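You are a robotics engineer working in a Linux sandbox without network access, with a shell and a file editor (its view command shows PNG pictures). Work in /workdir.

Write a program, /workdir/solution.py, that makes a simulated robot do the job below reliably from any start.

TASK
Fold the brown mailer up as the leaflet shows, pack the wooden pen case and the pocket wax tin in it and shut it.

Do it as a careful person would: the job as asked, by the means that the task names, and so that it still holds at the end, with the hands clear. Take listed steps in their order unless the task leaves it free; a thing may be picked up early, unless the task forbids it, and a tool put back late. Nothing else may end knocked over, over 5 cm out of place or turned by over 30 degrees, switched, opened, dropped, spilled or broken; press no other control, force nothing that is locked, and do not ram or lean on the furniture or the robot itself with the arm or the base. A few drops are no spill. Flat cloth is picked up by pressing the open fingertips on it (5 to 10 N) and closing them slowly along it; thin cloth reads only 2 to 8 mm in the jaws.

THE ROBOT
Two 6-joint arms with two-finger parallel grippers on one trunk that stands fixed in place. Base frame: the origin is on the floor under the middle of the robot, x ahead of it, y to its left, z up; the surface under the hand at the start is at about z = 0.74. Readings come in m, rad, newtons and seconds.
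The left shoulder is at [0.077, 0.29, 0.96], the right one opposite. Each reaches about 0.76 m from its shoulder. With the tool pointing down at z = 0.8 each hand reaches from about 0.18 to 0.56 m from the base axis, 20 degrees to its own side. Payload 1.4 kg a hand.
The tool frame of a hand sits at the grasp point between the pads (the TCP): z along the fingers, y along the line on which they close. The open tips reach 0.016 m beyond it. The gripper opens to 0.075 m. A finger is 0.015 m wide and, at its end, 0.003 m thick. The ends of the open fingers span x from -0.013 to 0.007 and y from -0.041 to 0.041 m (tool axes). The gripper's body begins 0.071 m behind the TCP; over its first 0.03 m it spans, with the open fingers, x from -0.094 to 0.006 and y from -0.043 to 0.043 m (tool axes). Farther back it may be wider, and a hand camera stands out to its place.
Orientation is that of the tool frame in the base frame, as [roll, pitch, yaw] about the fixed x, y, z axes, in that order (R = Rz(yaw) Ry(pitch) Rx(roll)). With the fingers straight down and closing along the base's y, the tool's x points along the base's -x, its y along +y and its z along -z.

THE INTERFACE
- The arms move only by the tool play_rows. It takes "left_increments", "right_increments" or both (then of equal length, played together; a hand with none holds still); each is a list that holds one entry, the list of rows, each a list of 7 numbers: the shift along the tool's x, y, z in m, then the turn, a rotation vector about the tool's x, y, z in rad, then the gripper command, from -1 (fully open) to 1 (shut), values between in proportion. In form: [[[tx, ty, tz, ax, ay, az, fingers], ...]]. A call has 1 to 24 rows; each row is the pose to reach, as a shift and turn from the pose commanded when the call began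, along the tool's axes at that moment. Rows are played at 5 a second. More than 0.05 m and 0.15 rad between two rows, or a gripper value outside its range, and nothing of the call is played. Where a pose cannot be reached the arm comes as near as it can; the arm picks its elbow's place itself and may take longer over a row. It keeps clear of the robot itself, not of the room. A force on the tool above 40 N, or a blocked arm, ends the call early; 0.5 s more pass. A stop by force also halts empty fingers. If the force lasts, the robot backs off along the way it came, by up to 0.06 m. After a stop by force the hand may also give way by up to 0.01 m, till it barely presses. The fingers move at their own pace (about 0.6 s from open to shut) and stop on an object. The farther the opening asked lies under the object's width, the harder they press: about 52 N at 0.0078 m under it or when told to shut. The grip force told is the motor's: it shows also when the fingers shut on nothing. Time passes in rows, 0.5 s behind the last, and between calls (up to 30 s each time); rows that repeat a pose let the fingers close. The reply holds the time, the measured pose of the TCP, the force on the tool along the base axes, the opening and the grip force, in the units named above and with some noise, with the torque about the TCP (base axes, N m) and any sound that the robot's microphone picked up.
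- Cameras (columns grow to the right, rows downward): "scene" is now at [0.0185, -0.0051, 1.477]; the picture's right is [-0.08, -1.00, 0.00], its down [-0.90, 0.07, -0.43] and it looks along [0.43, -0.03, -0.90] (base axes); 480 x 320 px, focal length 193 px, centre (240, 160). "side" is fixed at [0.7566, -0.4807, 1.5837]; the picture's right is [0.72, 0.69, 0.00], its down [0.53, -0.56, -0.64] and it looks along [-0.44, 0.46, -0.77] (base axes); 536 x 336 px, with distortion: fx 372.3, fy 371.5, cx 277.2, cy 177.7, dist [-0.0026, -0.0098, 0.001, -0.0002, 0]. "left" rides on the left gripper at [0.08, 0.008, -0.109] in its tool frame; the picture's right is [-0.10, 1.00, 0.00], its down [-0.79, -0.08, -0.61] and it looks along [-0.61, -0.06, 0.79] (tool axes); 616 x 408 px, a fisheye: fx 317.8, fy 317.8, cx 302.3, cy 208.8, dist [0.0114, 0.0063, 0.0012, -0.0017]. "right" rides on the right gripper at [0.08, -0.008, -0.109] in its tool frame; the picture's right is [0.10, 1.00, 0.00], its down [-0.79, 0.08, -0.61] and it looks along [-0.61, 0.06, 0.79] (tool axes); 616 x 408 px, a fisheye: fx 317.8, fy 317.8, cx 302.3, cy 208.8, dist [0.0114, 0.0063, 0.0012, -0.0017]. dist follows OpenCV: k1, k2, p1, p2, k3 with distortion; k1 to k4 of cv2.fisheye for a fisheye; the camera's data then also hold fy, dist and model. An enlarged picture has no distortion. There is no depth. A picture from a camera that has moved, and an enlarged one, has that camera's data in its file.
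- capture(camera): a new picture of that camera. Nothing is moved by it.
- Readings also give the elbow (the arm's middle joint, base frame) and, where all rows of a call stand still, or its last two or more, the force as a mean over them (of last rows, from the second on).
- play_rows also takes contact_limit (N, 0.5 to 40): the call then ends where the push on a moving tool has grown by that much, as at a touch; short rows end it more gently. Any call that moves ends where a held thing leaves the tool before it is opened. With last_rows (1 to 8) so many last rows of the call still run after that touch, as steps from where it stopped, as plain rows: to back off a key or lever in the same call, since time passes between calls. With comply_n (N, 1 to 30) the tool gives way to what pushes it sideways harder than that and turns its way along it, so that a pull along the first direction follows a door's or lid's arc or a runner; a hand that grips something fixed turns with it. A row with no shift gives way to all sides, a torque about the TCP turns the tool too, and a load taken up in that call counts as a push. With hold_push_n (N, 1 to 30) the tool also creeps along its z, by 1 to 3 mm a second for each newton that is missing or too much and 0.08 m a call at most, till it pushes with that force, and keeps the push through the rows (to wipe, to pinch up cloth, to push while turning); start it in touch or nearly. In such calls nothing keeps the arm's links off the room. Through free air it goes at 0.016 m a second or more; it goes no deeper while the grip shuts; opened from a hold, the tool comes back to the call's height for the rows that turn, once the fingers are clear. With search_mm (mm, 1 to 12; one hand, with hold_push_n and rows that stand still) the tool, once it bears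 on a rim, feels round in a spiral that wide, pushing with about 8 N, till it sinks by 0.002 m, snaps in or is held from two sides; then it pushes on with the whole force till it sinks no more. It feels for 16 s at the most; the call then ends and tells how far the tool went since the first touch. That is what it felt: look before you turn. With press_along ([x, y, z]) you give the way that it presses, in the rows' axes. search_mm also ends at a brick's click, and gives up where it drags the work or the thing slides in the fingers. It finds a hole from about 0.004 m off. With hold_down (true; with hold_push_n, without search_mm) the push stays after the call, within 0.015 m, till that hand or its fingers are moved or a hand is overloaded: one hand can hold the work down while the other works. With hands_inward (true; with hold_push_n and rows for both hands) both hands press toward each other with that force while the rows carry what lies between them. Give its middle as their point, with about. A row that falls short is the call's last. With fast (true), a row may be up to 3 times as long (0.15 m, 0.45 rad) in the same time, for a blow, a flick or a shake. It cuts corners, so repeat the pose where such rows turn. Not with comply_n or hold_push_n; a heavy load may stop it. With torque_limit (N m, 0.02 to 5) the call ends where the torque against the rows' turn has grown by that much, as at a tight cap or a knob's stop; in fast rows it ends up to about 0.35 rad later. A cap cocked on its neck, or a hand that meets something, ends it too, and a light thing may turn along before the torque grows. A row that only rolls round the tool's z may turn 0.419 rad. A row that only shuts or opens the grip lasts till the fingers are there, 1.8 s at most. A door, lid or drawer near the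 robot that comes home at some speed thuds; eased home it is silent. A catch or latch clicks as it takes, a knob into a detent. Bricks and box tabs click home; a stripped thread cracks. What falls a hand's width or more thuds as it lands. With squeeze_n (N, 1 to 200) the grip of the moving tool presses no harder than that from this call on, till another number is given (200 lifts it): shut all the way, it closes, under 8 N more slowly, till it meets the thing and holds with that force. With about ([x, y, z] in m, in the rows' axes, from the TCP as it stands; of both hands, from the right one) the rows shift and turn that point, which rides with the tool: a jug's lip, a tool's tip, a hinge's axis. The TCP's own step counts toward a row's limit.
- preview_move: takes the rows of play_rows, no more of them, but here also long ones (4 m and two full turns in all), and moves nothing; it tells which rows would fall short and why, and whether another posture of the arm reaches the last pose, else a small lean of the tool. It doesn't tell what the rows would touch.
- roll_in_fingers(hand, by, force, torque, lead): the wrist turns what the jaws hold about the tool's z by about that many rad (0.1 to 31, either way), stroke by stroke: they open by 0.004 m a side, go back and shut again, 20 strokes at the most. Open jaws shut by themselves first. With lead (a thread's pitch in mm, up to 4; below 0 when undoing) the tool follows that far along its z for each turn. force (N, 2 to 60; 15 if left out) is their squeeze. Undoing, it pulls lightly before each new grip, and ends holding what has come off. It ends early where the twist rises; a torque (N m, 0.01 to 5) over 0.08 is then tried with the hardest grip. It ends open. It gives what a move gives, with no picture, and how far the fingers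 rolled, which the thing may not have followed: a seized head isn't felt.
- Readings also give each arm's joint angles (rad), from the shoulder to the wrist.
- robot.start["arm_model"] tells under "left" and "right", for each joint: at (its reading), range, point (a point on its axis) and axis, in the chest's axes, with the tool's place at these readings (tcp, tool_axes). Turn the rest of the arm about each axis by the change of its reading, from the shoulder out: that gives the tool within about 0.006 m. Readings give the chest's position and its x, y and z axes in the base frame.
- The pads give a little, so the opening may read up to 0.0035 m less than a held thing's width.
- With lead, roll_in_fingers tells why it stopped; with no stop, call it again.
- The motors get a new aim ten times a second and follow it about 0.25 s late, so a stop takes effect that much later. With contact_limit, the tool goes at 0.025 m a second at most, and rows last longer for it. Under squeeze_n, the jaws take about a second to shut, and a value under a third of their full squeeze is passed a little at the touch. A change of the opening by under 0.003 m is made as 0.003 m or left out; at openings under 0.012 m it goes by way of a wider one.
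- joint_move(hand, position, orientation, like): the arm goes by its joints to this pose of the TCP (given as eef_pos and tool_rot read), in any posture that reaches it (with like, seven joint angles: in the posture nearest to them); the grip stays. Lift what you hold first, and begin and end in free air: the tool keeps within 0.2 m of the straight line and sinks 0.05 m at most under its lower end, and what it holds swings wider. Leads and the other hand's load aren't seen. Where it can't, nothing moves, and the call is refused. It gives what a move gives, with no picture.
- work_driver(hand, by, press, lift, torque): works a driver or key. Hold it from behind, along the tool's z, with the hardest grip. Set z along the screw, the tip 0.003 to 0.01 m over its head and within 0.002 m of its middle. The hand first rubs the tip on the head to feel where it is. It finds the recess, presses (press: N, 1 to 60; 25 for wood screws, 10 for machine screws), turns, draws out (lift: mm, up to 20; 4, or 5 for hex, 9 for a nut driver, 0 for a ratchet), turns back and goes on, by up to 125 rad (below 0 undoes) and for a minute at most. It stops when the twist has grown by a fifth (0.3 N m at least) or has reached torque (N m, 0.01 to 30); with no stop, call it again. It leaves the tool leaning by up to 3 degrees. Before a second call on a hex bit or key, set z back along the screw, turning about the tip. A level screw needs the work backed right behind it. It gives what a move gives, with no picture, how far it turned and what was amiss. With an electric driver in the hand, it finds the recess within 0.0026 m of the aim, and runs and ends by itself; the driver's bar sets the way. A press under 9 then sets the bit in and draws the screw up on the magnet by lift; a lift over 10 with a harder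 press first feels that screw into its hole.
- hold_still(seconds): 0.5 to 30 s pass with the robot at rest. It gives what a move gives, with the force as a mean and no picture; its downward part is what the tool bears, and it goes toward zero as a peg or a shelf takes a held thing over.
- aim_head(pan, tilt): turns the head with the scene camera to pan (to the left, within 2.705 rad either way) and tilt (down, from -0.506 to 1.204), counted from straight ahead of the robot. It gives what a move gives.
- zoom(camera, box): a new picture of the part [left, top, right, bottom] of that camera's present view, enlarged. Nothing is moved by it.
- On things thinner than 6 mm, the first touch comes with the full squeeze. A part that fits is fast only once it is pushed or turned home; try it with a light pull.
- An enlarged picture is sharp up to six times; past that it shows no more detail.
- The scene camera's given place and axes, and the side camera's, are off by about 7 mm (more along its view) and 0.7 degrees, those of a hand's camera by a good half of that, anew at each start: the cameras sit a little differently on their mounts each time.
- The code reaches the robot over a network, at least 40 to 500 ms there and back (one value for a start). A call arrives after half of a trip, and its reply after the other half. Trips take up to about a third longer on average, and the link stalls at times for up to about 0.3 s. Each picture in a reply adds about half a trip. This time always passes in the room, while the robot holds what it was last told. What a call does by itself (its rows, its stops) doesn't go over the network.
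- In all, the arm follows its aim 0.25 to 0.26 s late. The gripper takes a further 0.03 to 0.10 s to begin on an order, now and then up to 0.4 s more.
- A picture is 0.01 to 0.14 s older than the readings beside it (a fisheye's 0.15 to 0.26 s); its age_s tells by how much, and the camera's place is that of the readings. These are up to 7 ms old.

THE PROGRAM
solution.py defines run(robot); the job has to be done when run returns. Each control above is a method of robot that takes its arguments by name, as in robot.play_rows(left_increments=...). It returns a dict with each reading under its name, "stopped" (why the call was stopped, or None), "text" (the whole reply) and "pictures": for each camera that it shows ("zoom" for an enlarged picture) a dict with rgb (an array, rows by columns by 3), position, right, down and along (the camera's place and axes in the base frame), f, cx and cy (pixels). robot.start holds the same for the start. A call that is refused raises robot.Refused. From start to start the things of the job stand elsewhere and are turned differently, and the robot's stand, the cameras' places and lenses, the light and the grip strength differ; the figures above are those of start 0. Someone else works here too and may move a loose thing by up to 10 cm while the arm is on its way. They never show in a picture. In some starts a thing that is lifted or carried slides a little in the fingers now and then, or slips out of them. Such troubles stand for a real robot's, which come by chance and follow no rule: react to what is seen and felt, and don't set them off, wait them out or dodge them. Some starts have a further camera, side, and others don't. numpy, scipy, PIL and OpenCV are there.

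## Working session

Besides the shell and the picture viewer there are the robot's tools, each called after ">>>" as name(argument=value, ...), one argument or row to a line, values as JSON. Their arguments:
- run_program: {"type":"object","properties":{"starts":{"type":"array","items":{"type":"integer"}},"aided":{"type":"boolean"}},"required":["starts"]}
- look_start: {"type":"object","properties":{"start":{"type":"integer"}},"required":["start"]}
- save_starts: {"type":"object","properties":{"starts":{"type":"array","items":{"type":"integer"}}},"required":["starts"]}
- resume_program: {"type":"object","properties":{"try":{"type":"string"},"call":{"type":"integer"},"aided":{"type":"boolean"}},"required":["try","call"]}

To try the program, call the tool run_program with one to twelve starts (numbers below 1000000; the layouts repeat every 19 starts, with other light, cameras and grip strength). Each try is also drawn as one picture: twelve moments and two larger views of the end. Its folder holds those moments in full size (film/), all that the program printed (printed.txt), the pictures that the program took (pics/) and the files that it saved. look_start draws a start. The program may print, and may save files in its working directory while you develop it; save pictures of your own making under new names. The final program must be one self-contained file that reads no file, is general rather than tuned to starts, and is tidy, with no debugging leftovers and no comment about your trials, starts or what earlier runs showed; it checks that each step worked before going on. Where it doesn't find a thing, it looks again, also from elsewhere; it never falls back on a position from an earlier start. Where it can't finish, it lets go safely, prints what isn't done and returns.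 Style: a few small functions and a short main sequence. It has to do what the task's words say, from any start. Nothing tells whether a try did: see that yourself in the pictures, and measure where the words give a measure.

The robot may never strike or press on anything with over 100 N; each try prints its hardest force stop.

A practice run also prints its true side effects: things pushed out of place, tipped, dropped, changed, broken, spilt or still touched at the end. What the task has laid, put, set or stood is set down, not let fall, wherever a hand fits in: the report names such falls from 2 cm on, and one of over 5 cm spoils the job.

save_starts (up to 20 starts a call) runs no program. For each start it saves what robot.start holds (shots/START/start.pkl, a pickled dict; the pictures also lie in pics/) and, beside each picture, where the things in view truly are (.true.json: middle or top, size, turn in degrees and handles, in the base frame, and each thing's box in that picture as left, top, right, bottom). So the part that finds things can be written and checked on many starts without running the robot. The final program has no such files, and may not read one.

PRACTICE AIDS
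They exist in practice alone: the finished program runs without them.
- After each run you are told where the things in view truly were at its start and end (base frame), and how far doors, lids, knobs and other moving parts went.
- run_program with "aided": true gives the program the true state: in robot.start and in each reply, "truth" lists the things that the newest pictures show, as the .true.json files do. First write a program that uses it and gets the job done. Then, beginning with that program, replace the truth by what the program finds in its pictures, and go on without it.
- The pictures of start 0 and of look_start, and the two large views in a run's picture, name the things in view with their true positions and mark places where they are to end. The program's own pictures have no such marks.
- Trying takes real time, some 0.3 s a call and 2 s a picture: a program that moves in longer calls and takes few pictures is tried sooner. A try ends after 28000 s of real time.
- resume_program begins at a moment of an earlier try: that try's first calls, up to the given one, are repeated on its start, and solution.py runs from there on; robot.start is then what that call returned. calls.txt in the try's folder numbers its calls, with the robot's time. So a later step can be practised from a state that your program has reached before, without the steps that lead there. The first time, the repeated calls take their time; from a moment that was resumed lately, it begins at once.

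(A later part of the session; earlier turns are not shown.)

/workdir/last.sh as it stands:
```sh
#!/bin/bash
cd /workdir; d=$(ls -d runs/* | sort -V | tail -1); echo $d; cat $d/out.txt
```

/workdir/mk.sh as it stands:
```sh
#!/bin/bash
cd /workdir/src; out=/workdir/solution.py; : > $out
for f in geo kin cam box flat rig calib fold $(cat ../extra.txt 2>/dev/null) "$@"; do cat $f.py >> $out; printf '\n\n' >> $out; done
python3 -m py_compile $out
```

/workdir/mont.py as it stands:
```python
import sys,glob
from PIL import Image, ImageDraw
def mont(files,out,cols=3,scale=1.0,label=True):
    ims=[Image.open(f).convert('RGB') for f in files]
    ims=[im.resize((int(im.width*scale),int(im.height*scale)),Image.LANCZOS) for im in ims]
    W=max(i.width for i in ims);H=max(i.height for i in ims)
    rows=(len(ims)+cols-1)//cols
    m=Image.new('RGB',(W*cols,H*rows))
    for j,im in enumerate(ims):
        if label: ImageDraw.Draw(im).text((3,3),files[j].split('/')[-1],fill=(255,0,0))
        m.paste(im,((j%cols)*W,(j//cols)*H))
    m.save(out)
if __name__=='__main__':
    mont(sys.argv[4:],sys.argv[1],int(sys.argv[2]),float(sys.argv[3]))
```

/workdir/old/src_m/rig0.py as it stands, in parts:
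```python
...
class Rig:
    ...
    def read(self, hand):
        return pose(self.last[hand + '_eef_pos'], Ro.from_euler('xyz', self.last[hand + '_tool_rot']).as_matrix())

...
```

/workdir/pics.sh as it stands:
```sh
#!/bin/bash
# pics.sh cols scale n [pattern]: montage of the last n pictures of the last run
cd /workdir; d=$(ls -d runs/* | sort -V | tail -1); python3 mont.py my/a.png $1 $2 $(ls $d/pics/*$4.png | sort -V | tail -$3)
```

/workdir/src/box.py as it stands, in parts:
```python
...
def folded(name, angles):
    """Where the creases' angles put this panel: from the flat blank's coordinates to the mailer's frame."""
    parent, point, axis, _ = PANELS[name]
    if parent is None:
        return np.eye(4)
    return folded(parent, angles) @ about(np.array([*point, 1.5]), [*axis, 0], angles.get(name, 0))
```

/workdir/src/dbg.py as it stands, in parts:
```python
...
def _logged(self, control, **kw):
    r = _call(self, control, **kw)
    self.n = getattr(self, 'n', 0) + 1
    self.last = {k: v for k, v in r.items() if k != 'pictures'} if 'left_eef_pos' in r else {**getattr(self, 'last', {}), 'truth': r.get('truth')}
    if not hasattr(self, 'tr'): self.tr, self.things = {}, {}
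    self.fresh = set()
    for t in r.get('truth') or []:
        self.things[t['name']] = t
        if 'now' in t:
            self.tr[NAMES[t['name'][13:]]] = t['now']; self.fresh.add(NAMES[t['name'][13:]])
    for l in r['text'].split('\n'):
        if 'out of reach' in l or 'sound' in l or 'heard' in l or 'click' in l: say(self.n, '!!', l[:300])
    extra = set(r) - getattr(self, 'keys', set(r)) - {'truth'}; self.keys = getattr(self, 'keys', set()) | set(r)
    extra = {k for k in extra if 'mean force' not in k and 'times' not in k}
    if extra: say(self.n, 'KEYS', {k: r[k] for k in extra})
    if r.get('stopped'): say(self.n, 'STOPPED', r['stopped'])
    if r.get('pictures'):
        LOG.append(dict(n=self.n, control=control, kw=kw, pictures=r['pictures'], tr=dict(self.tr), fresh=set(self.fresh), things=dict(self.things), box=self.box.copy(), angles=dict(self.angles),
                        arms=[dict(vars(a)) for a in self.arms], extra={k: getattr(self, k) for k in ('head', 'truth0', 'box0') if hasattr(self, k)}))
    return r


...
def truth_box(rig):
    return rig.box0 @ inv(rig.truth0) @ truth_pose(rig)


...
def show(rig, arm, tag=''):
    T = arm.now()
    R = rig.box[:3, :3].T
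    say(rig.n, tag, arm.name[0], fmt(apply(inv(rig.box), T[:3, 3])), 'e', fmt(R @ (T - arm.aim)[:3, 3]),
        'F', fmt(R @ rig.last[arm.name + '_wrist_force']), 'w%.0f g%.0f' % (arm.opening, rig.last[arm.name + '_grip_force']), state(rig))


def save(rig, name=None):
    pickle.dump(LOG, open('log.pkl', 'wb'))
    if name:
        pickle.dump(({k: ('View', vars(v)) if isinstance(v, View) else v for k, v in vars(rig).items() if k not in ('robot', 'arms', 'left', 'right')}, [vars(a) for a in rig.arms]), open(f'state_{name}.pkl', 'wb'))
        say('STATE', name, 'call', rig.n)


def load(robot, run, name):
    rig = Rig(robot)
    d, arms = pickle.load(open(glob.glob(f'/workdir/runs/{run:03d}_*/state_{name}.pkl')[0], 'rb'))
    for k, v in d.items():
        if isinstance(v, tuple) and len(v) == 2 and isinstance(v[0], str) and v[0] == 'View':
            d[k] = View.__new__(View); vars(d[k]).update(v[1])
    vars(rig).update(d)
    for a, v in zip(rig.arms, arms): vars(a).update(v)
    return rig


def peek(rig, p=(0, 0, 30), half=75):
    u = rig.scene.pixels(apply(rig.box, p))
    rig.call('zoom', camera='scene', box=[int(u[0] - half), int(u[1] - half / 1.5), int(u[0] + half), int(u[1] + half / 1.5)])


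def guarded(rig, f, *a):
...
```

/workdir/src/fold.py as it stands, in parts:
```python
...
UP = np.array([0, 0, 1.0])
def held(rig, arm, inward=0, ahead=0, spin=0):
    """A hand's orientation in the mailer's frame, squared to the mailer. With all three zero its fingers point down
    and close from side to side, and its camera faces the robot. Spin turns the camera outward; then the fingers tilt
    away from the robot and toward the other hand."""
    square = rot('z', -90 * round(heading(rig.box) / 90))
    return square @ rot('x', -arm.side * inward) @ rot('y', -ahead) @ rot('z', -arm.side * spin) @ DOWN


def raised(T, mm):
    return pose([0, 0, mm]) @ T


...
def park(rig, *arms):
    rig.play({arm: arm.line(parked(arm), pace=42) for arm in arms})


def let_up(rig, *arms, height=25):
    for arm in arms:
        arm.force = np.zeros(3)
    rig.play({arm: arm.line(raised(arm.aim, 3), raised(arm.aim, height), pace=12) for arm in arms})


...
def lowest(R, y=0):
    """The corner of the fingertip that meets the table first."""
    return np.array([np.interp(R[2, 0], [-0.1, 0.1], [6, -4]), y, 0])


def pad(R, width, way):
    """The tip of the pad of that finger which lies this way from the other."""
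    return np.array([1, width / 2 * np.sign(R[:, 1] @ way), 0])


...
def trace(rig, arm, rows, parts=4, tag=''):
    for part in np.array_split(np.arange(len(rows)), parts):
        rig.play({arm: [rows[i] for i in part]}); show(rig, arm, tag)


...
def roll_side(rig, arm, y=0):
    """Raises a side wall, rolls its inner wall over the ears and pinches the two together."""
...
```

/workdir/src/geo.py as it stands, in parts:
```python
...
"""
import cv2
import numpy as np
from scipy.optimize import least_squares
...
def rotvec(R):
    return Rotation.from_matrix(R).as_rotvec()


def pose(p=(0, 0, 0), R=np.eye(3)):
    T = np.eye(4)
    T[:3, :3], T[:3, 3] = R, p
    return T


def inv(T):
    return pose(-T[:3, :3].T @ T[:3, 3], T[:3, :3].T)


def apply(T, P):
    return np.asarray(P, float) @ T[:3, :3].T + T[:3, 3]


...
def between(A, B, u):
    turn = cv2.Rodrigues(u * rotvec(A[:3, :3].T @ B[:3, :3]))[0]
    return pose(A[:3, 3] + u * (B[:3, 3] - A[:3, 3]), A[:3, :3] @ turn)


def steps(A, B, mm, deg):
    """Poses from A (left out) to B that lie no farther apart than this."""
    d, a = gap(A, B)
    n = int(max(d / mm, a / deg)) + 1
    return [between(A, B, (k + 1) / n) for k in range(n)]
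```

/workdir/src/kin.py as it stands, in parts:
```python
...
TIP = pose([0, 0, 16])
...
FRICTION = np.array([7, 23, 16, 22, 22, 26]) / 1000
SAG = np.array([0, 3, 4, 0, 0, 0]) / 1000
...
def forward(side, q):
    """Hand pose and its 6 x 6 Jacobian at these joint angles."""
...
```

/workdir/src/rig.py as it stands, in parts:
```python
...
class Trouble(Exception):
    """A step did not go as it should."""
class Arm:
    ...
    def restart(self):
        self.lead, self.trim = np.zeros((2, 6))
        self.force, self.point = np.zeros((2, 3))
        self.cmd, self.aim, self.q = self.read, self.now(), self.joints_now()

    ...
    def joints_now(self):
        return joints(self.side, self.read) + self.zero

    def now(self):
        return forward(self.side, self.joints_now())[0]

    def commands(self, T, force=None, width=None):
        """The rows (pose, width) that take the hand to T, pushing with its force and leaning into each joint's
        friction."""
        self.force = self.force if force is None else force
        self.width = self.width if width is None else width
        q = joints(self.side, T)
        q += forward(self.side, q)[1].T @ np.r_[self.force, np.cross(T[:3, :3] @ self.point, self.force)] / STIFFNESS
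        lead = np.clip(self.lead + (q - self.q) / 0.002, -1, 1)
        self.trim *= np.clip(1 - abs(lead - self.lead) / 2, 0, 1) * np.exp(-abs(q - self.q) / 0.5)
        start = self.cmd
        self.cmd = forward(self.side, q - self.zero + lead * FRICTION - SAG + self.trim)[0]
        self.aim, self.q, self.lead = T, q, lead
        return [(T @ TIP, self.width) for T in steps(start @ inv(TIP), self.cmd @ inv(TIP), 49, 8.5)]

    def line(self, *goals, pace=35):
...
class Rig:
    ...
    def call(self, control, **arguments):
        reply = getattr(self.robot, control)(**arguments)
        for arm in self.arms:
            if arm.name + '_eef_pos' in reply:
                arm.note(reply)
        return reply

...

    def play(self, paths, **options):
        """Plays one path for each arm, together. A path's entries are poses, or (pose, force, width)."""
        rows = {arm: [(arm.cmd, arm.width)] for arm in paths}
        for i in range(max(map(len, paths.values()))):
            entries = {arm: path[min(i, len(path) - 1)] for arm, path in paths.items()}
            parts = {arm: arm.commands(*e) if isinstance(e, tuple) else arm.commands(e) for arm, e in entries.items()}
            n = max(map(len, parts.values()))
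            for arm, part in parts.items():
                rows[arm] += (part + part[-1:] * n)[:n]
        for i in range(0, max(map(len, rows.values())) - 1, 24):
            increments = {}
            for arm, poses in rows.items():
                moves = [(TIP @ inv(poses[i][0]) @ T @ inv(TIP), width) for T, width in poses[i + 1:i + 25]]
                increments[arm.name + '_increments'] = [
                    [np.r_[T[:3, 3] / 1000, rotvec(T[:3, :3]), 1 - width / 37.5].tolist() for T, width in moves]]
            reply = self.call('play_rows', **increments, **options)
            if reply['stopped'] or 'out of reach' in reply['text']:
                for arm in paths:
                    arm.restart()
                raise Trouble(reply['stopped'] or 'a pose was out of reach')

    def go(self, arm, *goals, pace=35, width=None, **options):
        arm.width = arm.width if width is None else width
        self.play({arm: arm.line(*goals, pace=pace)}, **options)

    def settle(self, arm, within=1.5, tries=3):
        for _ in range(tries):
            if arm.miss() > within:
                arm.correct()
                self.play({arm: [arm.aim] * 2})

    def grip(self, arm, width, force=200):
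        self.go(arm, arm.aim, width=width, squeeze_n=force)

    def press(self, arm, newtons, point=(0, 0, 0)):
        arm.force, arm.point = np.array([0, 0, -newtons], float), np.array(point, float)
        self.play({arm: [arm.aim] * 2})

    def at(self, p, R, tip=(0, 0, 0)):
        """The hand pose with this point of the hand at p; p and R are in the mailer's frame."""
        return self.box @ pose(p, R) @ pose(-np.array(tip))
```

>>> resume_program(
  try="runs/043_start1",
  call=282,
  aided=true,
)

```text
start 1: the program ran to its end; ended at 583 s after 23 calls; force stops 0; side effects: order box is still touched; order box right inner is still touched; picture: runs/044_start1/film.png
truly, at the start (base frame, m): brown mailer middle [0.46, -0.001, 0.741], turned -90.0 degrees; wooden pen case middle [0.541, -0.45, 0.749], turned -139.0 degrees; brown mailer inside top [0.464, -0.001, 0.743], turned -90.0 degrees; pocket wax tin middle [0.59, 0.239, 0.749], turned 50.0 degrees; brown mailer left inner wall middle [0.46, 0.197, 0.741], turned to 0.0 degrees (shut 90.0, open 0.0); brown mailer left wall top middle [0.46, 0.164, 0.741], turned to 0.0 degrees (shut 90.0, open 0.0); brown mailer left front ear middle [0.373, 0.121, 0.741], turned to -0.0 degrees (shut 90.0, open 0.0); brown mailer right inner wall middle [0.46, -0.2, 0.741], turned to 0.0 degrees (shut 90.0, open 0.0); brown mailer left outer wall middle [0.46, 0.13, 0.741], turned to -0.0 degrees (shut 90.0, open 0.0)
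truly, at the end (base frame, m): brown mailer middle [0.381, 0.007, 0.741], turned -87.0 degrees; wooden pen case middle [0.541, -0.45, 0.749], turned -139.0 degrees; brown mailer inside top [0.385, 0.007, 0.743], turned -87.0 degrees; pocket wax tin middle [0.59, 0.239, 0.749], turned 50.0 degrees; brown mailer right wall top middle [0.387, -0.098, 0.802], turned to 92.3 degrees (shut 90.0, open 0.0); brown mailer right inner wall middle [0.385, -0.065, 0.798], turned to 13.2 degrees (shut 90.0, open 0.0); brown mailer right outer wall middle [0.387, -0.098, 0.772], turned to 82.8 degrees (shut 90.0, open 0.0); brown mailer right front ear middle [0.354, -0.093, 0.771], turned to 89.1 degrees (shut 90.0, open 0.0); brown mailer left inner wall middle [0.376, 0.101, 0.772], turned to 86.6 degrees (shut 90.0, open 0.0); brown mailer right back ear middle [0.418, -0.089, 0.77], turned to 89.1 degrees (shut 90.0, open 0.0); brown mailer left outer wall middle [0.376, 0.108, 0.772], turned to 89.6 degrees (shut 90.0, open 0.0); brown mailer left front ear middle [0.344, 0.103, 0.771], turned to 89.5 degrees (shut 90.0, open 0.0); brown mailer front wall middle [0.324, 0.004, 0.772], turned to 90.2 degrees (shut 90.0, open 0.0); brown mailer left wall top middle [0.376, 0.104, 0.802], turned to 92.8 degrees (shut 90.0, open 0.0); brown mailer back wall middle [0.438, 0.01, 0.772], turned to 90.5 degrees (shut 90.0, open 0.0); brown mailer right lid wing middle [0.464, -0.101, 0.855], turned to -1.3 degrees (shut 90.0, open 0.0)
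truly, parts that move: brown mailer left inner wall turns from 90 (shut) to 0 (open) degrees: 0 at the start, 0 to 110.6 on the way, 86.6 at the end; brown mailer left wall top turns from 90 (shut) to 0 (open) degrees: 0 at the start, 0 to 94 on the way, 92.8 at the end; brown mailer left front ear turns from 90 (shut) to 0 (open) degrees: -0 at the start, -0 to 90 on the way, 89.5 at the end; brown mailer right inner wall turns from 90 (shut) to 0 (open) degrees: 0 at the start, 0 to 13.6 on the way, 13.2 at the end; brown mailer left outer wall turns from 90 (shut) to 0 (open) degrees: -0 at the start, -0 to 90.4 on the way, 89.6 at the end; brown mailer right front ear turns from 90 (shut) to 0 (open) degrees: 85.2 at the start, 84.8 to 90 on the way, 89.1 at the end; brown mailer right back ear turns from 90 (shut) to 0 (open) degrees: 85.6 at the start, 85.2 to 90 on the way, 89.1 at the end; brown mailer front wall turns from 90 (shut) to 0 (open) degrees: 86.9 at the start, 86.4 to 90.3 on the way, 90.2 at the end
```

```bash
cd /workdir; ./last.sh; ./pics.sh 2 1 2
```

```text
runs/044_start1
283 KEYS {"right joints allow a turn about the tool's z of": [2.967, -1.047]}
286 gripped r 29,-57,27 e -1,1,-1 F -1,1,5 w2 g57  box+0,+2,-0
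287 tipped r 70,-59,63 e 8,-2,-3 F -1,3,2 w2 g57 ro=36 front=90 box+32,-1,-0 tilt36
288 back r 28,-58,29 e -2,-1,1 F 4,-4,1 w2 g56 ro=15 box-2,+0,-0 tilt1
292 left r 28,-56,158 e -2,2,0 F -1,0,-2 w40 g0  box-1,+0,+1
li=87 rfe=85 lt=93 lfe=90 ro=15 lo=90 rbe=85 lbe~90 front=90 back~91 lid~-21 tuck~16 box+0,+0,-0
299 hold l -37,-4,4 e -3,-4,-1 F -2,0,26 w0 g42  box+0,+0,-0
STATE held call 299
300 before r 250,1,6 e 0,0,0 F -2,-5,2 w0 g43  box+0,+0,-0
301 under r 212,-1,5 e -1,-2,-1 F 3,4,-5 w0 g44  box+0,+0,-0
302 up r 161,0,98 e -6,-1,6 F 2,5,-3 w0 g43 ri=5 rfe=87 rt=6 ro=54 rbe=87 box+0,+0,-0
303 up r 98,-4,92 e -8,-4,3 F 2,-2,-2 w70 g0 ri=14 rfe=90 rt=25 ro=90 rbe=90 box+0,+0,-0
304 up r 88,-3,59 e 2,-4,-5 F 6,-4,7 w70 g0 rt=92 ro=83 box+0,+0,-0
STATE overright call 304
305 !! right hand out of reach, approached as far as the arm can: row 1 (row 1: the arm would meet the other arm; short by 0.011 m and 0.052 rad)
305 KEYS {'right hand out of reach, approached as far as the arm can': 'row 1 (row 1: the arm would meet the other arm; short by 0.011 m and 0.052 rad)'}
TROUBLE a pose was out of reach
ri=13 li=87 rfe=89 rt=92 lt=93 lfe=90 ro=83 lo=90 rbe=89 lbe~90 front=90 back=90 lid~-21 tuck~16 box+0,+0,-0
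STATE end call 305
```

```bash
cd /workdir; cat >> src/fold.py <<'E'


def clamp(rig, arm, newtons=6):
    """Holds the mailer down by the finished side wall at the hand's own end."""
    T = rig.at([97.3 * arm.u, -5, 35], held(rig, arm, 0, 22, 0))
    rig.go(arm, raised(T, 110), raised(T, 45), width=40)
    rig.settle(arm, 2)
    rig.go(arm, T, pace=15)
    rig.grip(arm, 0, 30)
    rig.press(arm, newtons); show(rig, arm, 'clamp')


def unclamp(rig, arm):
    rig.press(arm, 0)
    rig.grip(arm, 40)
    let_up(rig, arm, height=70)
E
cat > src/e10.py <<'E'
def main(rig):
    L, R = rig.arms
    let_up(rig, L, height=90)
    rig.box = truth_box(rig)
    clamp(rig, L)
    save(rig, 'held')
    roll_side(rig, R)
    unclamp(rig, L)
    park(rig, L, R); peek(rig, half=60)


def run(robot):
    guarded(load(robot, 44, 'held'), main)
E
./mk.sh dbg e10
```

```text
(no output)
```

>>> resume_program(
  try="runs/044_start1",
  call=299,
  aided=true,
)

```text
start 1: the program ran to its end; ended at 634 s after 41 calls; force stops 0; side effects: none; picture: runs/045_start1/film.png
truly, at the start (base frame, m): brown mailer middle [0.46, -0.001, 0.741], turned -90.0 degrees; wooden pen case middle [0.541, -0.45, 0.749], turned -139.0 degrees; brown mailer inside top [0.464, -0.001, 0.743], turned -90.0 degrees; pocket wax tin middle [0.59, 0.239, 0.749], turned 50.0 degrees; brown mailer left inner wall middle [0.46, 0.197, 0.741], turned to 0.0 degrees (shut 90.0, open 0.0); brown mailer left wall top middle [0.46, 0.164, 0.741], turned to 0.0 degrees (shut 90.0, open 0.0); brown mailer left front ear middle [0.373, 0.121, 0.741], turned to -0.0 degrees (shut 90.0, open 0.0); brown mailer right inner wall middle [0.46, -0.2, 0.741], turned to 0.0 degrees (shut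 90.0, open 0.0); brown mailer left outer wall middle [0.46, 0.13, 0.741], turned to -0.0 degrees (shut 90.0, open 0.0)
truly, at the end (base frame, m): brown mailer middle [0.386, 0.002, 0.741], turned -86.0 degrees; wooden pen case middle [0.541, -0.45, 0.749], turned -139.0 degrees; brown mailer inside top [0.39, 0.002, 0.743], turned -86.0 degrees; pocket wax tin middle [0.59, 0.239, 0.749], turned 50.0 degrees; brown mailer right wall top middle [0.395, -0.136, 0.792], turned to 54.4 degrees (shut 90.0, open 0.0); brown mailer right inner wall middle [0.394, -0.107, 0.806], turned to 54.8 degrees (shut 90.0, open 0.0); brown mailer right outer wall middle [0.394, -0.118, 0.765], turned to 50.3 degrees (shut 90.0, open 0.0); brown mailer left lid wing middle [0.456, 0.119, 0.856], turned to 1.3 degrees (shut 90.0, open 0.0); brown mailer left wall top middle [0.38, 0.1, 0.802], turned to 92.0 degrees (shut 90.0, open 0.0); brown mailer right front ear middle [0.361, -0.098, 0.771], turned to 86.9 degrees (shut 90.0, open 0.0); brown mailer right lid wing middle [0.471, -0.104, 0.855], turned to -1.3 degrees (shut 90.0, open 0.0); brown mailer left outer wall middle [0.38, 0.103, 0.772], turned to 89.6 degrees (shut 90.0, open 0.0); brown mailer left inner wall middle [0.38, 0.096, 0.772], turned to 87.3 degrees (shut 90.0, open 0.0); brown mailer right back ear middle [0.425, -0.094, 0.77], turned to 87.1 degrees (shut 90.0, open 0.0); brown mailer front wall middle [0.329, -0.002, 0.772], turned to 90.3 degrees (shut 90.0, open 0.0)
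truly, parts that move: brown mailer left inner wall turns from 90 (shut) to 0 (open) degrees: 0 at the start, 0 to 87.4 on the way, 87.3 at the end; brown mailer left wall top turns from 90 (shut) to 0 (open) degrees: 0 at the start, 0 to 93.3 on the way, 92 at the end; brown mailer left front ear turns from 90 (shut) to 0 (open) degrees: -0 at the start, -0 to -0 on the way, -0 at the end; brown mailer right inner wall turns from 90 (shut) to 0 (open) degrees: 0 at the start, 0 to 101.2 on the way, 54.8 at the end; brown mailer left outer wall turns from 90 (shut) to 0 (open) degrees: -0 at the start, -0 to 90.3 on the way, 89.6 at the end; brown mailer right front ear turns from 90 (shut) to 0 (open) degrees: 85.2 at the start, 84.8 to 90 on the way, 86.9 at the end; brown mailer right back ear turns from 90 (shut) to 0 (open) degrees: 85.6 at the start, 85.2 to 90 on the way, 87.1 at the end; brown mailer front wall turns from 90 (shut) to 0 (open) degrees: 88 at the start, 88 to 90.3 on the way, 90.3 at the end
```

```bash
cd /workdir; ./last.sh; ./pics.sh 1 1.5 1
```

```text
runs/045_start1
307 clamp l -97,-10,28 e 1,-5,-7 F -2,1,9 w9 g28  box+2,+1,+1
STATE held call 307
311 before r 250,0,6 e 0,-1,0 F -1,0,-2 w0 g43  box+2,+1,+1
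312 under r 212,-1,4 e -1,-2,-2 F 5,4,-4 w0 g44  box+2,+1,+1
313 up r 163,1,97 e -4,0,5 F 3,5,-2 w0 g44 ri=5 rfe=87 rt=6 ro=52 rbe=87 box+2,+1,+1 tilt1
314 up r 98,-3,92 e -8,-4,3 F 2,-1,-2 w70 g0 ri=14 rfe=90 rt=27 ro=90 rbe=90 box+2,+1,-0
315 up r 87,-3,55 e 1,-4,-9 F -1,0,3 w70 g0 ri=12 rt=95 ro=87 box+2,+1,-0
STATE overright call 315
316 down r 84,-3,44 e -2,-4,-5 F 0,0,5 w67 g0 ri=25 rt=92 box+2,+1,-0
317 down r 80,-3,31 e -4,-3,-3 F 1,1,5 w49 g1 ri=33 rt=98 ro=89 box+2,+1,-0
318 down r 90,-2,22 e 3,-3,-2 F 0,0,5 w31 g2 ri=56 box+2,+1,+1
319 down r 95,-1,21 e -1,-2,2 F -1,1,9 w20 g13 ri=84 rt=82 ro=90 box+2,+1,+1
320 pinched r 95,-1,21 e -1,-2,2 F 0,-2,10 w19 g16 ri=88 rt=79 box+2,+1,+1
321 press r 96,-2,20 e 1,-3,1 F 0,-2,17 w18 g16 ri=91 rt=77 box+2,+1,+1
322 press r 96,-3,20 e 1,-4,0 F 1,-1,22 w18 g16  box+2,+1,+1
323 press r 99,-7,15 e 3,-8,-5 F 1,-3,27 w18 g16  box+2,+1,+1
324 press r 100,-8,12 e 4,-8,-7 F 1,-2,28 w18 g18 ri=92 box+2,+1,+1
326 open r 95,6,25 e -1,5,6 F -1,-1,-2 w35 g0 ri=86 rt=71 ro=88 box+2,+1,+1
327 away r 100,5,85 e 4,4,3 F 1,0,-2 w35 g0 ri=55 rfe=87 rt=55 ro=52 rbe=87 box+2,+1,+1
STATE rolledright call 327
333 top r 93,5,66 e -2,0,-1 F -3,0,9 w0 g43 ri=60 rt=59 ro=50 box+2,+1,+1
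334 top r 94,5,65 e -1,-1,-2 F -3,-1,18 w0 g42 ri=65 rt=55 box+2,+1,+1
335 away r 92,5,139 e -3,0,2 F 0,0,-3 w0 g43 ri=55 box+2,+1,+1
ri=55 li=87 rfe=87 rt=54 lt=92 lfe~90 ro=50 lo=90 rbe=87 lbe~90 front=90 back~90 lid~-22 tuck~16 box+5,+5,+1
STATE end call 340
```

View /workdir/my/a.png

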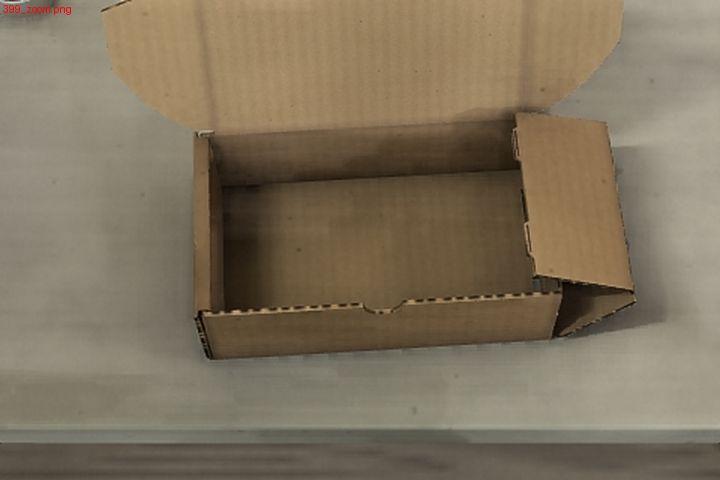

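```bash
cd /workdir; cat > src/e10.py <<'E'
def main(rig):
    L, arm = rig.arms
    arm.force = np.zeros(3); arm.width = 19
    T = rig.at([97.3 * arm.u, 0, 20], held(rig, arm, 0, 25, 0))
    rig.go(arm, T); show(rig, arm, 'eased')
    for n in (20, 30, 40):
        rig.grip(arm, 0, n); show(rig, arm, 'pinched')
    for newtons in (6, 12, 18, 24):
        rig.press(arm, newtons); show(rig, arm, 'press')
        if 'click' in str(rig.last.get('heard')):
            break
    rig.press(arm, 0); show(rig, arm, 'eased')
    rig.grip(arm, 35); show(rig, arm, 'open')
    let_up(rig, arm, height=62); show(rig, arm, 'away')
    save(rig, 'rolled')
    R = held(rig, arm, 10, 20, 0)
    rig.go(arm, rig.at([94.5 * arm.u, 0, 76], R, lowest(R)), width=0, squeeze_n=200)
    rig.settle(arm, 1)
    rig.go(arm, rig.at([94.5 * arm.u, 0, 65], R, lowest(R)), pace=5)
    for newtons in (8, 16):
        rig.press(arm, newtons, lowest(R)); show(rig, arm, 'top')
    let_up(rig, arm, height=70); show(rig, arm, 'away')
    unclamp(rig, L)
    park(rig, L, arm); peek(rig, half=60)


def run(robot):
    rig = load(robot, 45, 'overright')
    def pre(rig):
        arm = rig.right
        end, inward, y = arm.name, np.array([-arm.u, 0, 0]), 0
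        def row(a, newtons=0, x=213):
            over = np.interp(a, [0, 115, 270], [0, 25, 180])
            top = min(0.65 * over, 90)
            R = held(rig, arm, np.interp(a, [20, 115, 180], [58, 35, 0]), np.interp(a, [20, 115], [5, 25]))
            M = folded(end + ' inner', {end + ' outer': a - over, end + ' top': top, end + ' inner': over - top})
            p = apply(M, [x * arm.u, y, 0])
            width = np.interp(a, [70, 115, 185, 205, 235, 262], [0, 72, 72, 66, 36, 19])
            return rig.at([*p[:2], max(p[2], 6)], R, pad(R, width, inward)), newtons * (rig.box @ M)[:3, 2], width
        trace(rig, arm, [row(a, 4.5)[:1] + (-np.interp(a, [215, 245], [4, 0]) * UP, row(a)[2]) for a in np.linspace(190, 262, 12)], 4, 'down')
        main(rig)
    guarded(rig, pre)
E
./mk.sh dbg e10
```

```text
(no output)
```

>>> resume_program(
  try="runs/045_start1",
  call=315,
  aided=true,
)

```text
start 1: the program ran to its end; ended at 636 s after 28 calls; force stops 0; side effects: none; picture: runs/046_start1/film.png
truly, at the start (base frame, m): brown mailer middle [0.46, -0.001, 0.741], turned -90.0 degrees; wooden pen case middle [0.541, -0.45, 0.749], turned -139.0 degrees; brown mailer inside top [0.464, -0.001, 0.743], turned -90.0 degrees; pocket wax tin middle [0.59, 0.239, 0.749], turned 50.0 degrees; brown mailer left inner wall middle [0.46, 0.197, 0.741], turned to 0.0 degrees (shut 90.0, open 0.0); brown mailer left wall top middle [0.46, 0.164, 0.741], turned to 0.0 degrees (shut 90.0, open 0.0); brown mailer left front ear middle [0.373, 0.121, 0.741], turned to -0.0 degrees (shut 90.0, open 0.0); brown mailer right inner wall middle [0.46, -0.2, 0.741], turned to 0.0 degrees (shut 90.0, open 0.0); brown mailer left outer wall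 middle [0.46, 0.13, 0.741], turned to -0.0 degrees (shut 90.0, open 0.0)
truly, at the end (base frame, m): brown mailer middle [0.385, 0.004, 0.741], turned -86.0 degrees; wooden pen case middle [0.541, -0.45, 0.749], turned -139.0 degrees; brown mailer inside top [0.389, 0.004, 0.743], turned -86.0 degrees; pocket wax tin middle [0.59, 0.239, 0.749], turned 50.0 degrees; brown mailer right wall top middle [0.395, -0.134, 0.792], turned to 54.6 degrees (shut 90.0, open 0.0); brown mailer right inner wall middle [0.393, -0.105, 0.806], turned to 54.7 degrees (shut 90.0, open 0.0); brown mailer right outer wall middle [0.393, -0.116, 0.765], turned to 51.1 degrees (shut 90.0, open 0.0); brown mailer left lid wing middle [0.454, 0.12, 0.856], turned to 1.3 degrees (shut 90.0, open 0.0); brown mailer left wall top middle [0.379, 0.101, 0.802], turned to 92.0 degrees (shut 90.0, open 0.0); brown mailer right front ear middle [0.36, -0.097, 0.771], turned to 86.9 degrees (shut 90.0, open 0.0); brown mailer right lid wing middle [0.47, -0.103, 0.855], turned to -1.3 degrees (shut 90.0, open 0.0); brown mailer left outer wall middle [0.379, 0.104, 0.772], turned to 89.6 degrees (shut 90.0, open 0.0); brown mailer left inner wall middle [0.379, 0.097, 0.772], turned to 87.3 degrees (shut 90.0, open 0.0); brown mailer right back ear middle [0.424, -0.093, 0.77], turned to 87.1 degrees (shut 90.0, open 0.0); brown mailer front wall middle [0.328, 0.0, 0.772], turned to 90.3 degrees (shut 90.0, open 0.0)
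truly, parts that move: brown mailer left inner wall turns from 90 (shut) to 0 (open) degrees: 0 at the start, 0 to 87.4 on the way, 87.3 at the end; brown mailer left wall top turns from 90 (shut) to 0 (open) degrees: 0 at the start, 0 to 93.3 on the way, 92 at the end; brown mailer left front ear turns from 90 (shut) to 0 (open) degrees: -0 at the start, -0 to -0 on the way, -0 at the end; brown mailer right inner wall turns from 90 (shut) to 0 (open) degrees: 0 at the start, 0 to 96.6 on the way, 54.7 at the end; brown mailer left outer wall turns from 90 (shut) to 0 (open) degrees: -0 at the start, -0 to 90.3 on the way, 89.6 at the end; brown mailer front wall turns from 90 (shut) to 0 (open) degrees: 90.3 at the start, 90.3 to 90.3 on the way, 90.3 at the end; brown mailer back wall turns from 90 (shut) to 0 (open) degrees: 90.7 at the start, 90.5 to 90.7 on the way, 90.5 at the end; brown mailer lid turns from 90 (shut) to 0 (open) degrees: -20.7 at the start, -21.4 to -20.7 on the way, -21.4 at the end
```

```bash
cd /workdir; ./last.sh; ./pics.sh 1 1.5 1
```

```text
runs/046_start1
316 down r 84,-3,44 e -2,-4,-5 F 1,0,5 w67 g0 ri=25 rt=92 box+2,+1,-0
317 down r 80,-2,33 e -4,-3,-1 F 0,1,6 w49 g1 ri=31 rt=98 ro=89 box+2,+1,-0
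318 down r 91,1,29 e 4,0,5 F 0,-1,4 w30 g1 ri=52 box+2,+1,+1
319 down r 94,1,29 e -2,0,9 F -2,0,10 w21 g16 ri=74 rt=88 box+1,+1,+1
320 eased r 95,2,29 e -2,2,9 F -2,2,3 w20 g11 ri=76 box+1,+1,+1
321 pinched r 95,2,29 e -2,2,9 F -2,1,4 w19 g16 ri=79 rt=85 box+1,+1,+1
322 pinched r 95,2,29 e -2,2,9 F -1,1,5 w18 g25 ri=84 rt=81 box+1,+1,+1
323 pinched r 96,2,29 e -2,2,9 F -1,1,4 w17 g32 ri=90 rt=78 box+1,+1,+1
324 press r 96,0,28 e -2,0,8 F 1,-2,14 w16 g30  box+1,+1,+1
325 press r 96,-1,28 e -1,-1,8 F 1,-1,23 w16 g29 ri=92 box+1,+1,+1
326 press r 98,-4,24 e 1,-4,4 F 3,-3,27 w16 g31 ri=93 rt=76 box+1,+1,+1
327 press r 99,-6,22 e 2,-6,2 F 1,-2,33 w15 g30  box+1,+1,+1
328 eased r 96,2,30 e -2,2,10 F 3,-4,2 w15 g31 ri=97 rt=74 box+1,+1,+1
329 open r 94,5,31 e -3,5,11 F 1,-2,0 w35 g0 ri=82 box+1,+1,+1
330 away r 102,3,85 e 5,3,3 F 0,-1,-3 w35 g0 ri=55 rfe=87 rt=55 ro=52 rbe=87 box+1,+1,+1
STATE rolled call 330
336 top r 94,4,65 e -1,-2,-2 F -2,2,12 w0 g44 ri=60 rt=59 box+1,+1,+1
337 top r 94,3,64 e -1,-2,-3 F 0,0,20 w0 g43 ri=65 rt=55 box+1,+1,+1
338 away r 91,4,138 e -4,-2,1 F 2,0,-4 w0 g44 ri=55 box+2,+1,+1
ri=55 li=87 rfe=87 rt=55 lt=92 lfe~90 ro=51 lo=90 rbe=87 lbe~90 front=90 back~90 lid~-21 tuck~16 box+3,+4,+1
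STATE end call 343
```

```bash
cd /workdir; cat > src/e10.py <<'E'
def main(rig):
    L, arm = rig.arms
    end, inward, y = arm.name, np.array([-arm.u, 0, 0]), 0
    def row(a, newtons=0):
        x = np.interp(a, [185, 235], [213, 222])
        over = np.interp(a, [0, 115, 270], [0, 25, 180])
        top = min(0.65 * over, 90)
        R = held(rig, arm, np.interp(a, [20, 115, 180], [58, 35, 0]), np.interp(a, [20, 115], [5, 25]))
        M = folded(end + ' inner', {end + ' outer': a - over, end + ' top': top, end + ' inner': over - top})
        p = apply(M, [x * arm.u, y, 0])
        width = np.interp(a, [70, 115, 185, 205, 245], [0, 72, 72, 68, 36])
        return rig.at([*p[:2], max(p[2], 6)], R, pad(R, width, inward)), newtons * (rig.box @ M)[:3, 2], width
    trace(rig, arm, [row(a, 4.5)[:1] + (-4 * UP, row(a)[2]) for a in np.linspace(190, 245, 10)], 3, 'down')
    def T(lean=0, z=11): return rig.at([97.3 * arm.u, 0, z], held(rig, arm, lean, 25, 0))
    rig.go(arm, pose(rig.box[:3, 0] * -10 * arm.u) @ T(), width=32); show(rig, arm, 'low')
    arm.force = np.zeros(3)
    rig.go(arm, T(), width=18); show(rig, arm, 'eased')
    save(rig, 'low')
    rig.grip(arm, 0, 45); show(rig, arm, 'pinched')
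    if arm.opening > 12:
        rig.go(arm, T(8), T(8)); show(rig, arm, 'lean')
        rig.go(arm, T(0), T(0)); show(rig, arm, 'back')
    rig.grip(arm, 0, 18); show(rig, arm, 'light')
    for newtons in (10, 16, 22, 26):
        rig.press(arm, newtons); show(rig, arm, 'press')
        if 'click' in str(rig.last.get('heard')):
            break
    rig.press(arm, 0); show(rig, arm, 'eased')
    rig.grip(arm, 35); show(rig, arm, 'open')
    let_up(rig, arm, height=70); show(rig, arm, 'away')
    save(rig, 'rolled')
    R = held(rig, arm, 10, 20, 0)
    rig.go(arm, rig.at([94.5 * arm.u, 0, 76], R, lowest(R)), width=0, squeeze_n=200)
    rig.settle(arm, 1)
    rig.go(arm, rig.at([94.5 * arm.u, 0, 65], R, lowest(R)), pace=5)
    for newtons in (8, 16):
        rig.press(arm, newtons, lowest(R)); show(rig, arm, 'top')
    let_up(rig, arm, height=70); show(rig, arm, 'away')
    unclamp(rig, L)
    park(rig, L, arm); peek(rig, half=60)


def run(robot):
    guarded(load(robot, 45, 'overright'), main)
E
./mk.sh dbg e10
```

```text
(no output)
```

>>> resume_program(
  try="runs/045_start1",
  call=315,
  aided=true,
)

```text
start 1: the program ran to its end; ended at 608 s after 5 calls; force stops 0; side effects: order box right side is still touched; order box right inner is still touched; order box left side is still touched; order box left inner is still touched; picture: runs/047_start1/film.png
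truly, at the start (base frame, m): brown mailer middle [0.46, -0.001, 0.741], turned -90.0 degrees; wooden pen case middle [0.541, -0.45, 0.749], turned -139.0 degrees; brown mailer inside top [0.464, -0.001, 0.743], turned -90.0 degrees; pocket wax tin middle [0.59, 0.239, 0.749], turned 50.0 degrees; brown mailer left inner wall middle [0.46, 0.197, 0.741], turned to 0.0 degrees (shut 90.0, open 0.0); brown mailer left wall top middle [0.46, 0.164, 0.741], turned to 0.0 degrees (shut 90.0, open 0.0); brown mailer left front ear middle [0.373, 0.121, 0.741], turned to -0.0 degrees (shut 90.0, open 0.0); brown mailer right inner wall middle [0.46, -0.2, 0.741], turned to 0.0 degrees (shut 90.0, open 0.0); brown mailer left outer wall middle [0.46, 0.13, 0.741], turned to -0.0 degrees (shut 90.0, open 0.0)
truly, at the end (base frame, m): brown mailer middle [0.382, 0.006, 0.743], turned -86.0 degrees; wooden pen case middle [0.541, -0.45, 0.749], turned -139.0 degrees; brown mailer inside top [0.386, 0.007, 0.744], turned -86.0 degrees; pocket wax tin middle [0.59, 0.239, 0.749], turned 50.0 degrees; brown mailer left outer wall middle [0.376, 0.107, 0.772], turned to 90.3 degrees (shut 90.0, open 0.0); brown mailer left inner wall middle [0.376, 0.1, 0.772], turned to 87.1 degrees (shut 90.0, open 0.0); brown mailer right outer wall middle [0.389, -0.094, 0.775], turned to 89.3 degrees (shut 90.0, open 0.0); brown mailer right inner wall middle [0.388, -0.084, 0.777], turned to 98.9 degrees (shut 90.0, open 0.0); brown mailer left front ear middle [0.344, 0.102, 0.771], turned to 89.8 degrees (shut 90.0, open 0.0); brown mailer right front ear middle [0.357, -0.093, 0.773], turned to 89.5 degrees (shut 90.0, open 0.0); brown mailer left wall top middle [0.376, 0.104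, 0.802], turned to 93.3 degrees (shut 90.0, open 0.0); brown mailer right back ear middle [0.42, -0.089, 0.773], turned to 89.5 degrees (shut 90.0, open 0.0); brown mailer right wall top middle [0.388, -0.091, 0.806], turned to 73.4 degrees (shut 90.0, open 0.0); brown mailer front wall middle [0.325, 0.003, 0.773], turned to 90.3 degrees (shut 90.0, open 0.0); brown mailer left lid wing middle [0.451, 0.124, 0.856], turned to 1.3 degrees (shut 90.0, open 0.0); brown mailer back wall middle [0.439, 0.01, 0.773], turned to 90.5 degrees (shut 90.0, open 0.0)
truly, parts that move: brown mailer left inner wall turns from 90 (shut) to 0 (open) degrees: 0 at the start, 0 to 87.3 on the way, 87.1 at the end; brown mailer left wall top turns from 90 (shut) to 0 (open) degrees: 0 at the start, 0 to 93.3 on the way, 93.3 at the end; brown mailer left front ear turns from 90 (shut) to 0 (open) degrees: -0 at the start, -0 to 89.8 on the way, 89.8 at the end; brown mailer right inner wall turns from 90 (shut) to 0 (open) degrees: 0 at the start, 0 to 98.9 on the way, 98.9 at the end; brown mailer left outer wall turns from 90 (shut) to 0 (open) degrees: -0 at the start, -0 to 90.3 on the way, 90.3 at the end; brown mailer right wall top turns from 90 (shut) to 0 (open) degrees: 95 at the start, 73.4 to 98.6 on the way, 73.4 at the end; brown mailer right outer wall turns from 90 (shut) to 0 (open) degrees: 86.7 at the start, 86.7 to 90.2 on the way, 89.3 at the end; brown mailer right front ear turns from 90 (shut) to 0 (open) degrees: 89.3 at the start, 89.3 to 89.8 on the way, 89.5 at the end
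```

```bash
cd /workdir; ./last.sh; ./pics.sh 1 1.5 1
```

```text
runs/047_start1
316 down r 82,-3,36 e -1,-4,-7 F 1,1,3 w66 g0 ri=25 rt=98 ro=89 box+2,+1,-0
317 down r 79,-2,22 e -3,-3,-4 F -1,1,5 w51 g2 ri=37 box+2,+1,-0
318 down r 88,-3,10 e 0,-4,-6 F 0,1,3 w36 g0 ri=57 box+2,+1,+1
319 low r 88,-4,6 e 1,-4,-5 F 0,1,4 w31 g2 ri=60 box+2,+1,+1
320 KEYS {'stopped in row 1 (right hand)': 'the held thing left the tool; the commanded pose is now the measured one'}
320 STOPPED stopped in row 1 (right hand): the held thing left the tool; the commanded pose is now the measured one
TROUBLE stopped in row 1 (right hand): the held thing left the tool; the commanded pose is now the measured one
ri=99 li=87 rfe=90 rt=73 lt=93 lfe=90 ro=89 lo=90 rbe=90 lbe~90 front=90 back=90 lid~-21 tuck~16 box+1,+1,+1 tilt1
STATE end call 320ls: cannot access 'runs/047_start1/pics/*.png': No such file or directory
Traceback (most recent call last):
  File "/workdir/mont.py", line 14, in <module>
    mont(sys.argv[4:],sys.argv[1],int(sys.argv[2]),float(sys.argv[3]))
    ~~~~^^^^^^^^^^^^^^^^^^^^^^^^^^^^^^^^^^^^^^^^^^^^^^^^^^^^^^^^^^^^^^
  File "/workdir/mont.py", line 6, in mont
    W=max(i.width for i in ims);H=max(i.height for i in ims)
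ValueError: max() iterable argument is empty
```

```bash
cd /workdir; python3 - <<'E'
s=open('src/rig.py').read()
s=s.replace('''    def commands(self, T, force=None, width=None):
        """The rows (pose, width) that take the hand to T, pushing with its force and leaning into each joint's
        friction."""''','''    def command(self, T, force=None, width=None):
        """The row (pose, width) that takes the hand to T, pushing with its force and leaning into each joint's
        friction."""''')
s=s.replace('''        start = self.cmd
        self.cmd = forward(self.side, q - self.zero + lead * FRICTION - SAG + self.trim)[0]
        self.aim, self.q, self.lead = T, q, lead
        return [(T @ TIP, self.width) for T in steps(start @ inv(TIP), self.cmd @ inv(TIP), 49, 8.5)]
''','''        self.aim, self.q, self.lead = T, q, lead
        return forward(self.side, q - self.zero + lead * FRICTION - SAG + self.trim)[0] @ inv(TIP), self.width
''')
s=s.replace("self.cmd, self.aim, self.q = self.read, self.now(), self.joints_now()","self.sent, self.aim, self.q = self.read @ inv(TIP), self.now(), self.joints_now()")
i=s.index('    def play(self'); j=s.index('    def go(self')
s=s[:i]+'''    def play(self, paths, **options):
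        """Plays one path for each arm, together. A path's entries are poses, or (pose, force, width)."""
        n = max(map(len, paths.values()))
        rows = [[arm.command(*e) if isinstance(e, tuple) else arm.command(e) for e in (path + path[-1:] * n)[:n]]
                for arm, path in paths.items()]
        self.send(list(paths), list(zip(*rows)), options)

    def send(self, arms, goals, options):
        """Sends goals, each a (pose, width) for every arm, in rows and calls of a size that the robot takes."""
        rows = [[(arm.sent, arm.width) for arm in arms]]
        for goal in goals:
            pairs = [(A, B, width) for (A, _), (B, width) in zip(rows[-1], goal)]
            n = max(len(steps(A, B, 49, 8.5)) for A, B, _ in pairs)
            rows += [[(between(A, B, (k + 1) / n), width) for A, B, width in pairs] for k in range(n)]
        for i in range(1, len(rows), 24):
            increments = {}
            for arm, part in zip(arms, zip(*rows[i:i + 24])):
                moves = [(inv(arm.sent) @ T, 1 - width / 37.5) for T, width in part]
                increments[arm.name + '_increments'] = [[[*T[:3, 3] / 1000, *rotvec(T[:3, :3]), g] for T, g in moves]]
                arm.sent = part[-1][0]
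            reply = self.call('play_rows', **increments, **options)
            if 'left the tool' in str(reply['stopped']):
                for arm in arms:
                    arm.sent = arm.read @ inv(TIP)
                return self.send(arms, rows[i + int(re.search(r'row (\\d+)', reply['stopped'])[1]) - 1:], options)
            if reply['stopped'] or 'out of reach' in reply['text']:
                for arm in arms:
                    arm.restart()
                raise Trouble(reply['stopped'] or 'a pose was out of reach')

'''+s[j:]
open('src/rig.py','w').write(s)
s=open('src/geo.py').read()
s=s.replace('import cv2\n','import re\n\nimport cv2\n')
open('src/geo.py','w').write(s)
s=open('src/dbg.py').read()
s=s.replace("    for a, v in zip(rig.arms, arms): vars(a).update(v)\n","    for a, v in zip(rig.arms, arms):\n        vars(a).update(v)\n        if 'cmd' in v and 'sent' not in v: a.sent = v['cmd'] @ inv(TIP)\n")
s=s.replace("'times' not in k}","'times' not in k and 'allow a turn' not in k and 'stopped in' not in k and 'heard' not in k and 'out of reach' not in k}")
open('src/dbg.py','w').write(s)
E
sed -i "s/\[\[\[\*T\[:3, 3\] \/ 1000, \*rotvec(T\[:3, :3\]), g\] for T, g in moves\]\]/[\n                    [np.r_[T[:3, 3] \/ 1000, rotvec(T[:3, :3]), grip].tolist() for T, grip in moves]]/" src/rig.py; sed -n 75,110p src/rig.py; ./mk.sh dbg e10
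```

```text
    def other(self, arm):
        return self.left if arm is self.right else self.right

    def play(self, paths, **options):
        """Plays one path for each arm, together. A path's entries are poses, or (pose, force, width)."""
        n = max(map(len, paths.values()))
        rows = [[arm.command(*e) if isinstance(e, tuple) else arm.command(e) for e in (path + path[-1:] * n)[:n]]
                for arm, path in paths.items()]
        self.send(list(paths), list(zip(*rows)), options)

    def send(self, arms, goals, options):
        """Sends goals, each a (pose, width) for every arm, in rows and calls of a size that the robot takes."""
        rows = [[(arm.sent, arm.width) for arm in arms]]
        for goal in goals:
            pairs = [(A, B, width) for (A, _), (B, width) in zip(rows[-1], goal)]
            n = max(len(steps(A, B, 49, 8.5)) for A, B, _ in pairs)
            rows += [[(between(A, B, (k + 1) / n), width) for A, B, width in pairs] for k in range(n)]
        for i in range(1, len(rows), 24):
            increments = {}
            for arm, part in zip(arms, zip(*rows[i:i + 24])):
                moves = [(inv(arm.sent) @ T, 1 - width / 37.5) for T, width in part]
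                increments[arm.name + '_increments'] = [
                    [np.r_[T[:3, 3] / 1000, rotvec(T[:3, :3]), grip].tolist() for T, grip in moves]]
                arm.sent = part[-1][0]
            reply = self.call('play_rows', **increments, **options)
            if 'left the tool' in str(reply['stopped']):
                for arm in arms:
                    arm.sent = arm.read @ inv(TIP)
                return self.send(arms, rows[i + int(re.search(r'row (\d+)', reply['stopped'])[1]) - 1:], options)
            if reply['stopped'] or 'out of reach' in reply['text']:
                for arm in arms:
                    arm.restart()
                raise Trouble(reply['stopped'] or 'a pose was out of reach')

    def go(self, arm, *goals, pace=35, width=None, **options):
```

>>> resume_program(
  try="runs/045_start1",
  call=315,
  aided=true,
)

```text
start 1: the program ran to its end; ended at 637 s after 28 calls; force stops 0; side effects: none; picture: runs/048_start1/film.png
truly, at the start (base frame, m): brown mailer middle [0.46, -0.001, 0.741], turned -90.0 degrees; wooden pen case middle [0.541, -0.45, 0.749], turned -139.0 degrees; brown mailer inside top [0.464, -0.001, 0.743], turned -90.0 degrees; pocket wax tin middle [0.59, 0.239, 0.749], turned 50.0 degrees; brown mailer left inner wall middle [0.46, 0.197, 0.741], turned to 0.0 degrees (shut 90.0, open 0.0); brown mailer left wall top middle [0.46, 0.164, 0.741], turned to 0.0 degrees (shut 90.0, open 0.0); brown mailer left front ear middle [0.373, 0.121, 0.741], turned to -0.0 degrees (shut 90.0, open 0.0); brown mailer right inner wall middle [0.46, -0.2, 0.741], turned to 0.0 degrees (shut 90.0, open 0.0); brown mailer left outer wall middle [0.46, 0.13, 0.741], turned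 to -0.0 degrees (shut 90.0, open 0.0)
truly, at the end (base frame, m): brown mailer middle [0.416, -0.007, 0.741], turned -84.0 degrees; wooden pen case middle [0.541, -0.45, 0.749], turned -139.0 degrees; brown mailer inside top [0.42, -0.006, 0.743], turned -84.0 degrees; pocket wax tin middle [0.59, 0.239, 0.749], turned 50.0 degrees; brown mailer right wall top middle [0.427, -0.104, 0.804], turned to 69.6 degrees (shut 90.0, open 0.0); brown mailer right front ear middle [0.396, -0.107, 0.771], turned to 89.5 degrees (shut 90.0, open 0.0); brown mailer right outer wall middle [0.428, -0.107, 0.772], turned to 89.8 degrees (shut 90.0, open 0.0); brown mailer left lid wing middle [0.48, 0.113, 0.855], turned to 1.3 degrees (shut 90.0, open 0.0); brown mailer left wall top middle [0.405, 0.09, 0.802], turned to 91.9 degrees (shut 90.0, open 0.0); brown mailer right inner wall middle [0.427, -0.1, 0.775], turned to 108.5 degrees (shut 90.0, open 0.0); brown mailer right lid wing middle [0.506, -0.109, 0.855], turned to -1.2 degrees (shut 90.0, open 0.0); brown mailer left front ear middle [0.374, 0.087, 0.771], turned to 89.5 degrees (shut 90.0, open 0.0); brown mailer left outer wall middle [0.405, 0.094, 0.772], turned to 89.6 degrees (shut 90.0, open 0.0); brown mailer right back ear middle [0.459, -0.1, 0.77], turned to 89.5 degrees (shut 90.0, open 0.0); brown mailer left inner wall middle [0.406, 0.087, 0.772], turned to 87.4 degrees (shut 90.0, open 0.0); brown mailer front wall middle [0.359, -0.013, 0.772], turned to 90.3 degrees (shut 90.0, open 0.0)
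truly, parts that move: brown mailer left inner wall turns from 90 (shut) to 0 (open) degrees: 0 at the start, 0 to 87.4 on the way, 87.4 at the end; brown mailer left wall top turns from 90 (shut) to 0 (open) degrees: 0 at the start, 0 to 93.4 on the way, 91.9 at the end; brown mailer left front ear turns from 90 (shut) to 0 (open) degrees: -0 at the start, -0 to 89.8 on the way, 89.5 at the end; brown mailer right inner wall turns from 90 (shut) to 0 (open) degrees: 0 at the start, 0 to 109.8 on the way, 108.5 at the end; brown mailer left outer wall turns from 90 (shut) to 0 (open) degrees: -0 at the start, -0 to 90.3 on the way, 89.6 at the end; brown mailer right wall top turns from 90 (shut) to 0 (open) degrees: 95 at the start, 69.5 to 98.2 on the way, 69.6 at the end; brown mailer right outer wall turns from 90 (shut) to 0 (open) degrees: 86.7 at the start, 86.7 to 90 on the way, 89.8 at the end; brown mailer right front ear turns from 90 (shut) to 0 (open) degrees: 89.3 at the start, 89.3 to 89.6 on the way, 89.5 at the end
```

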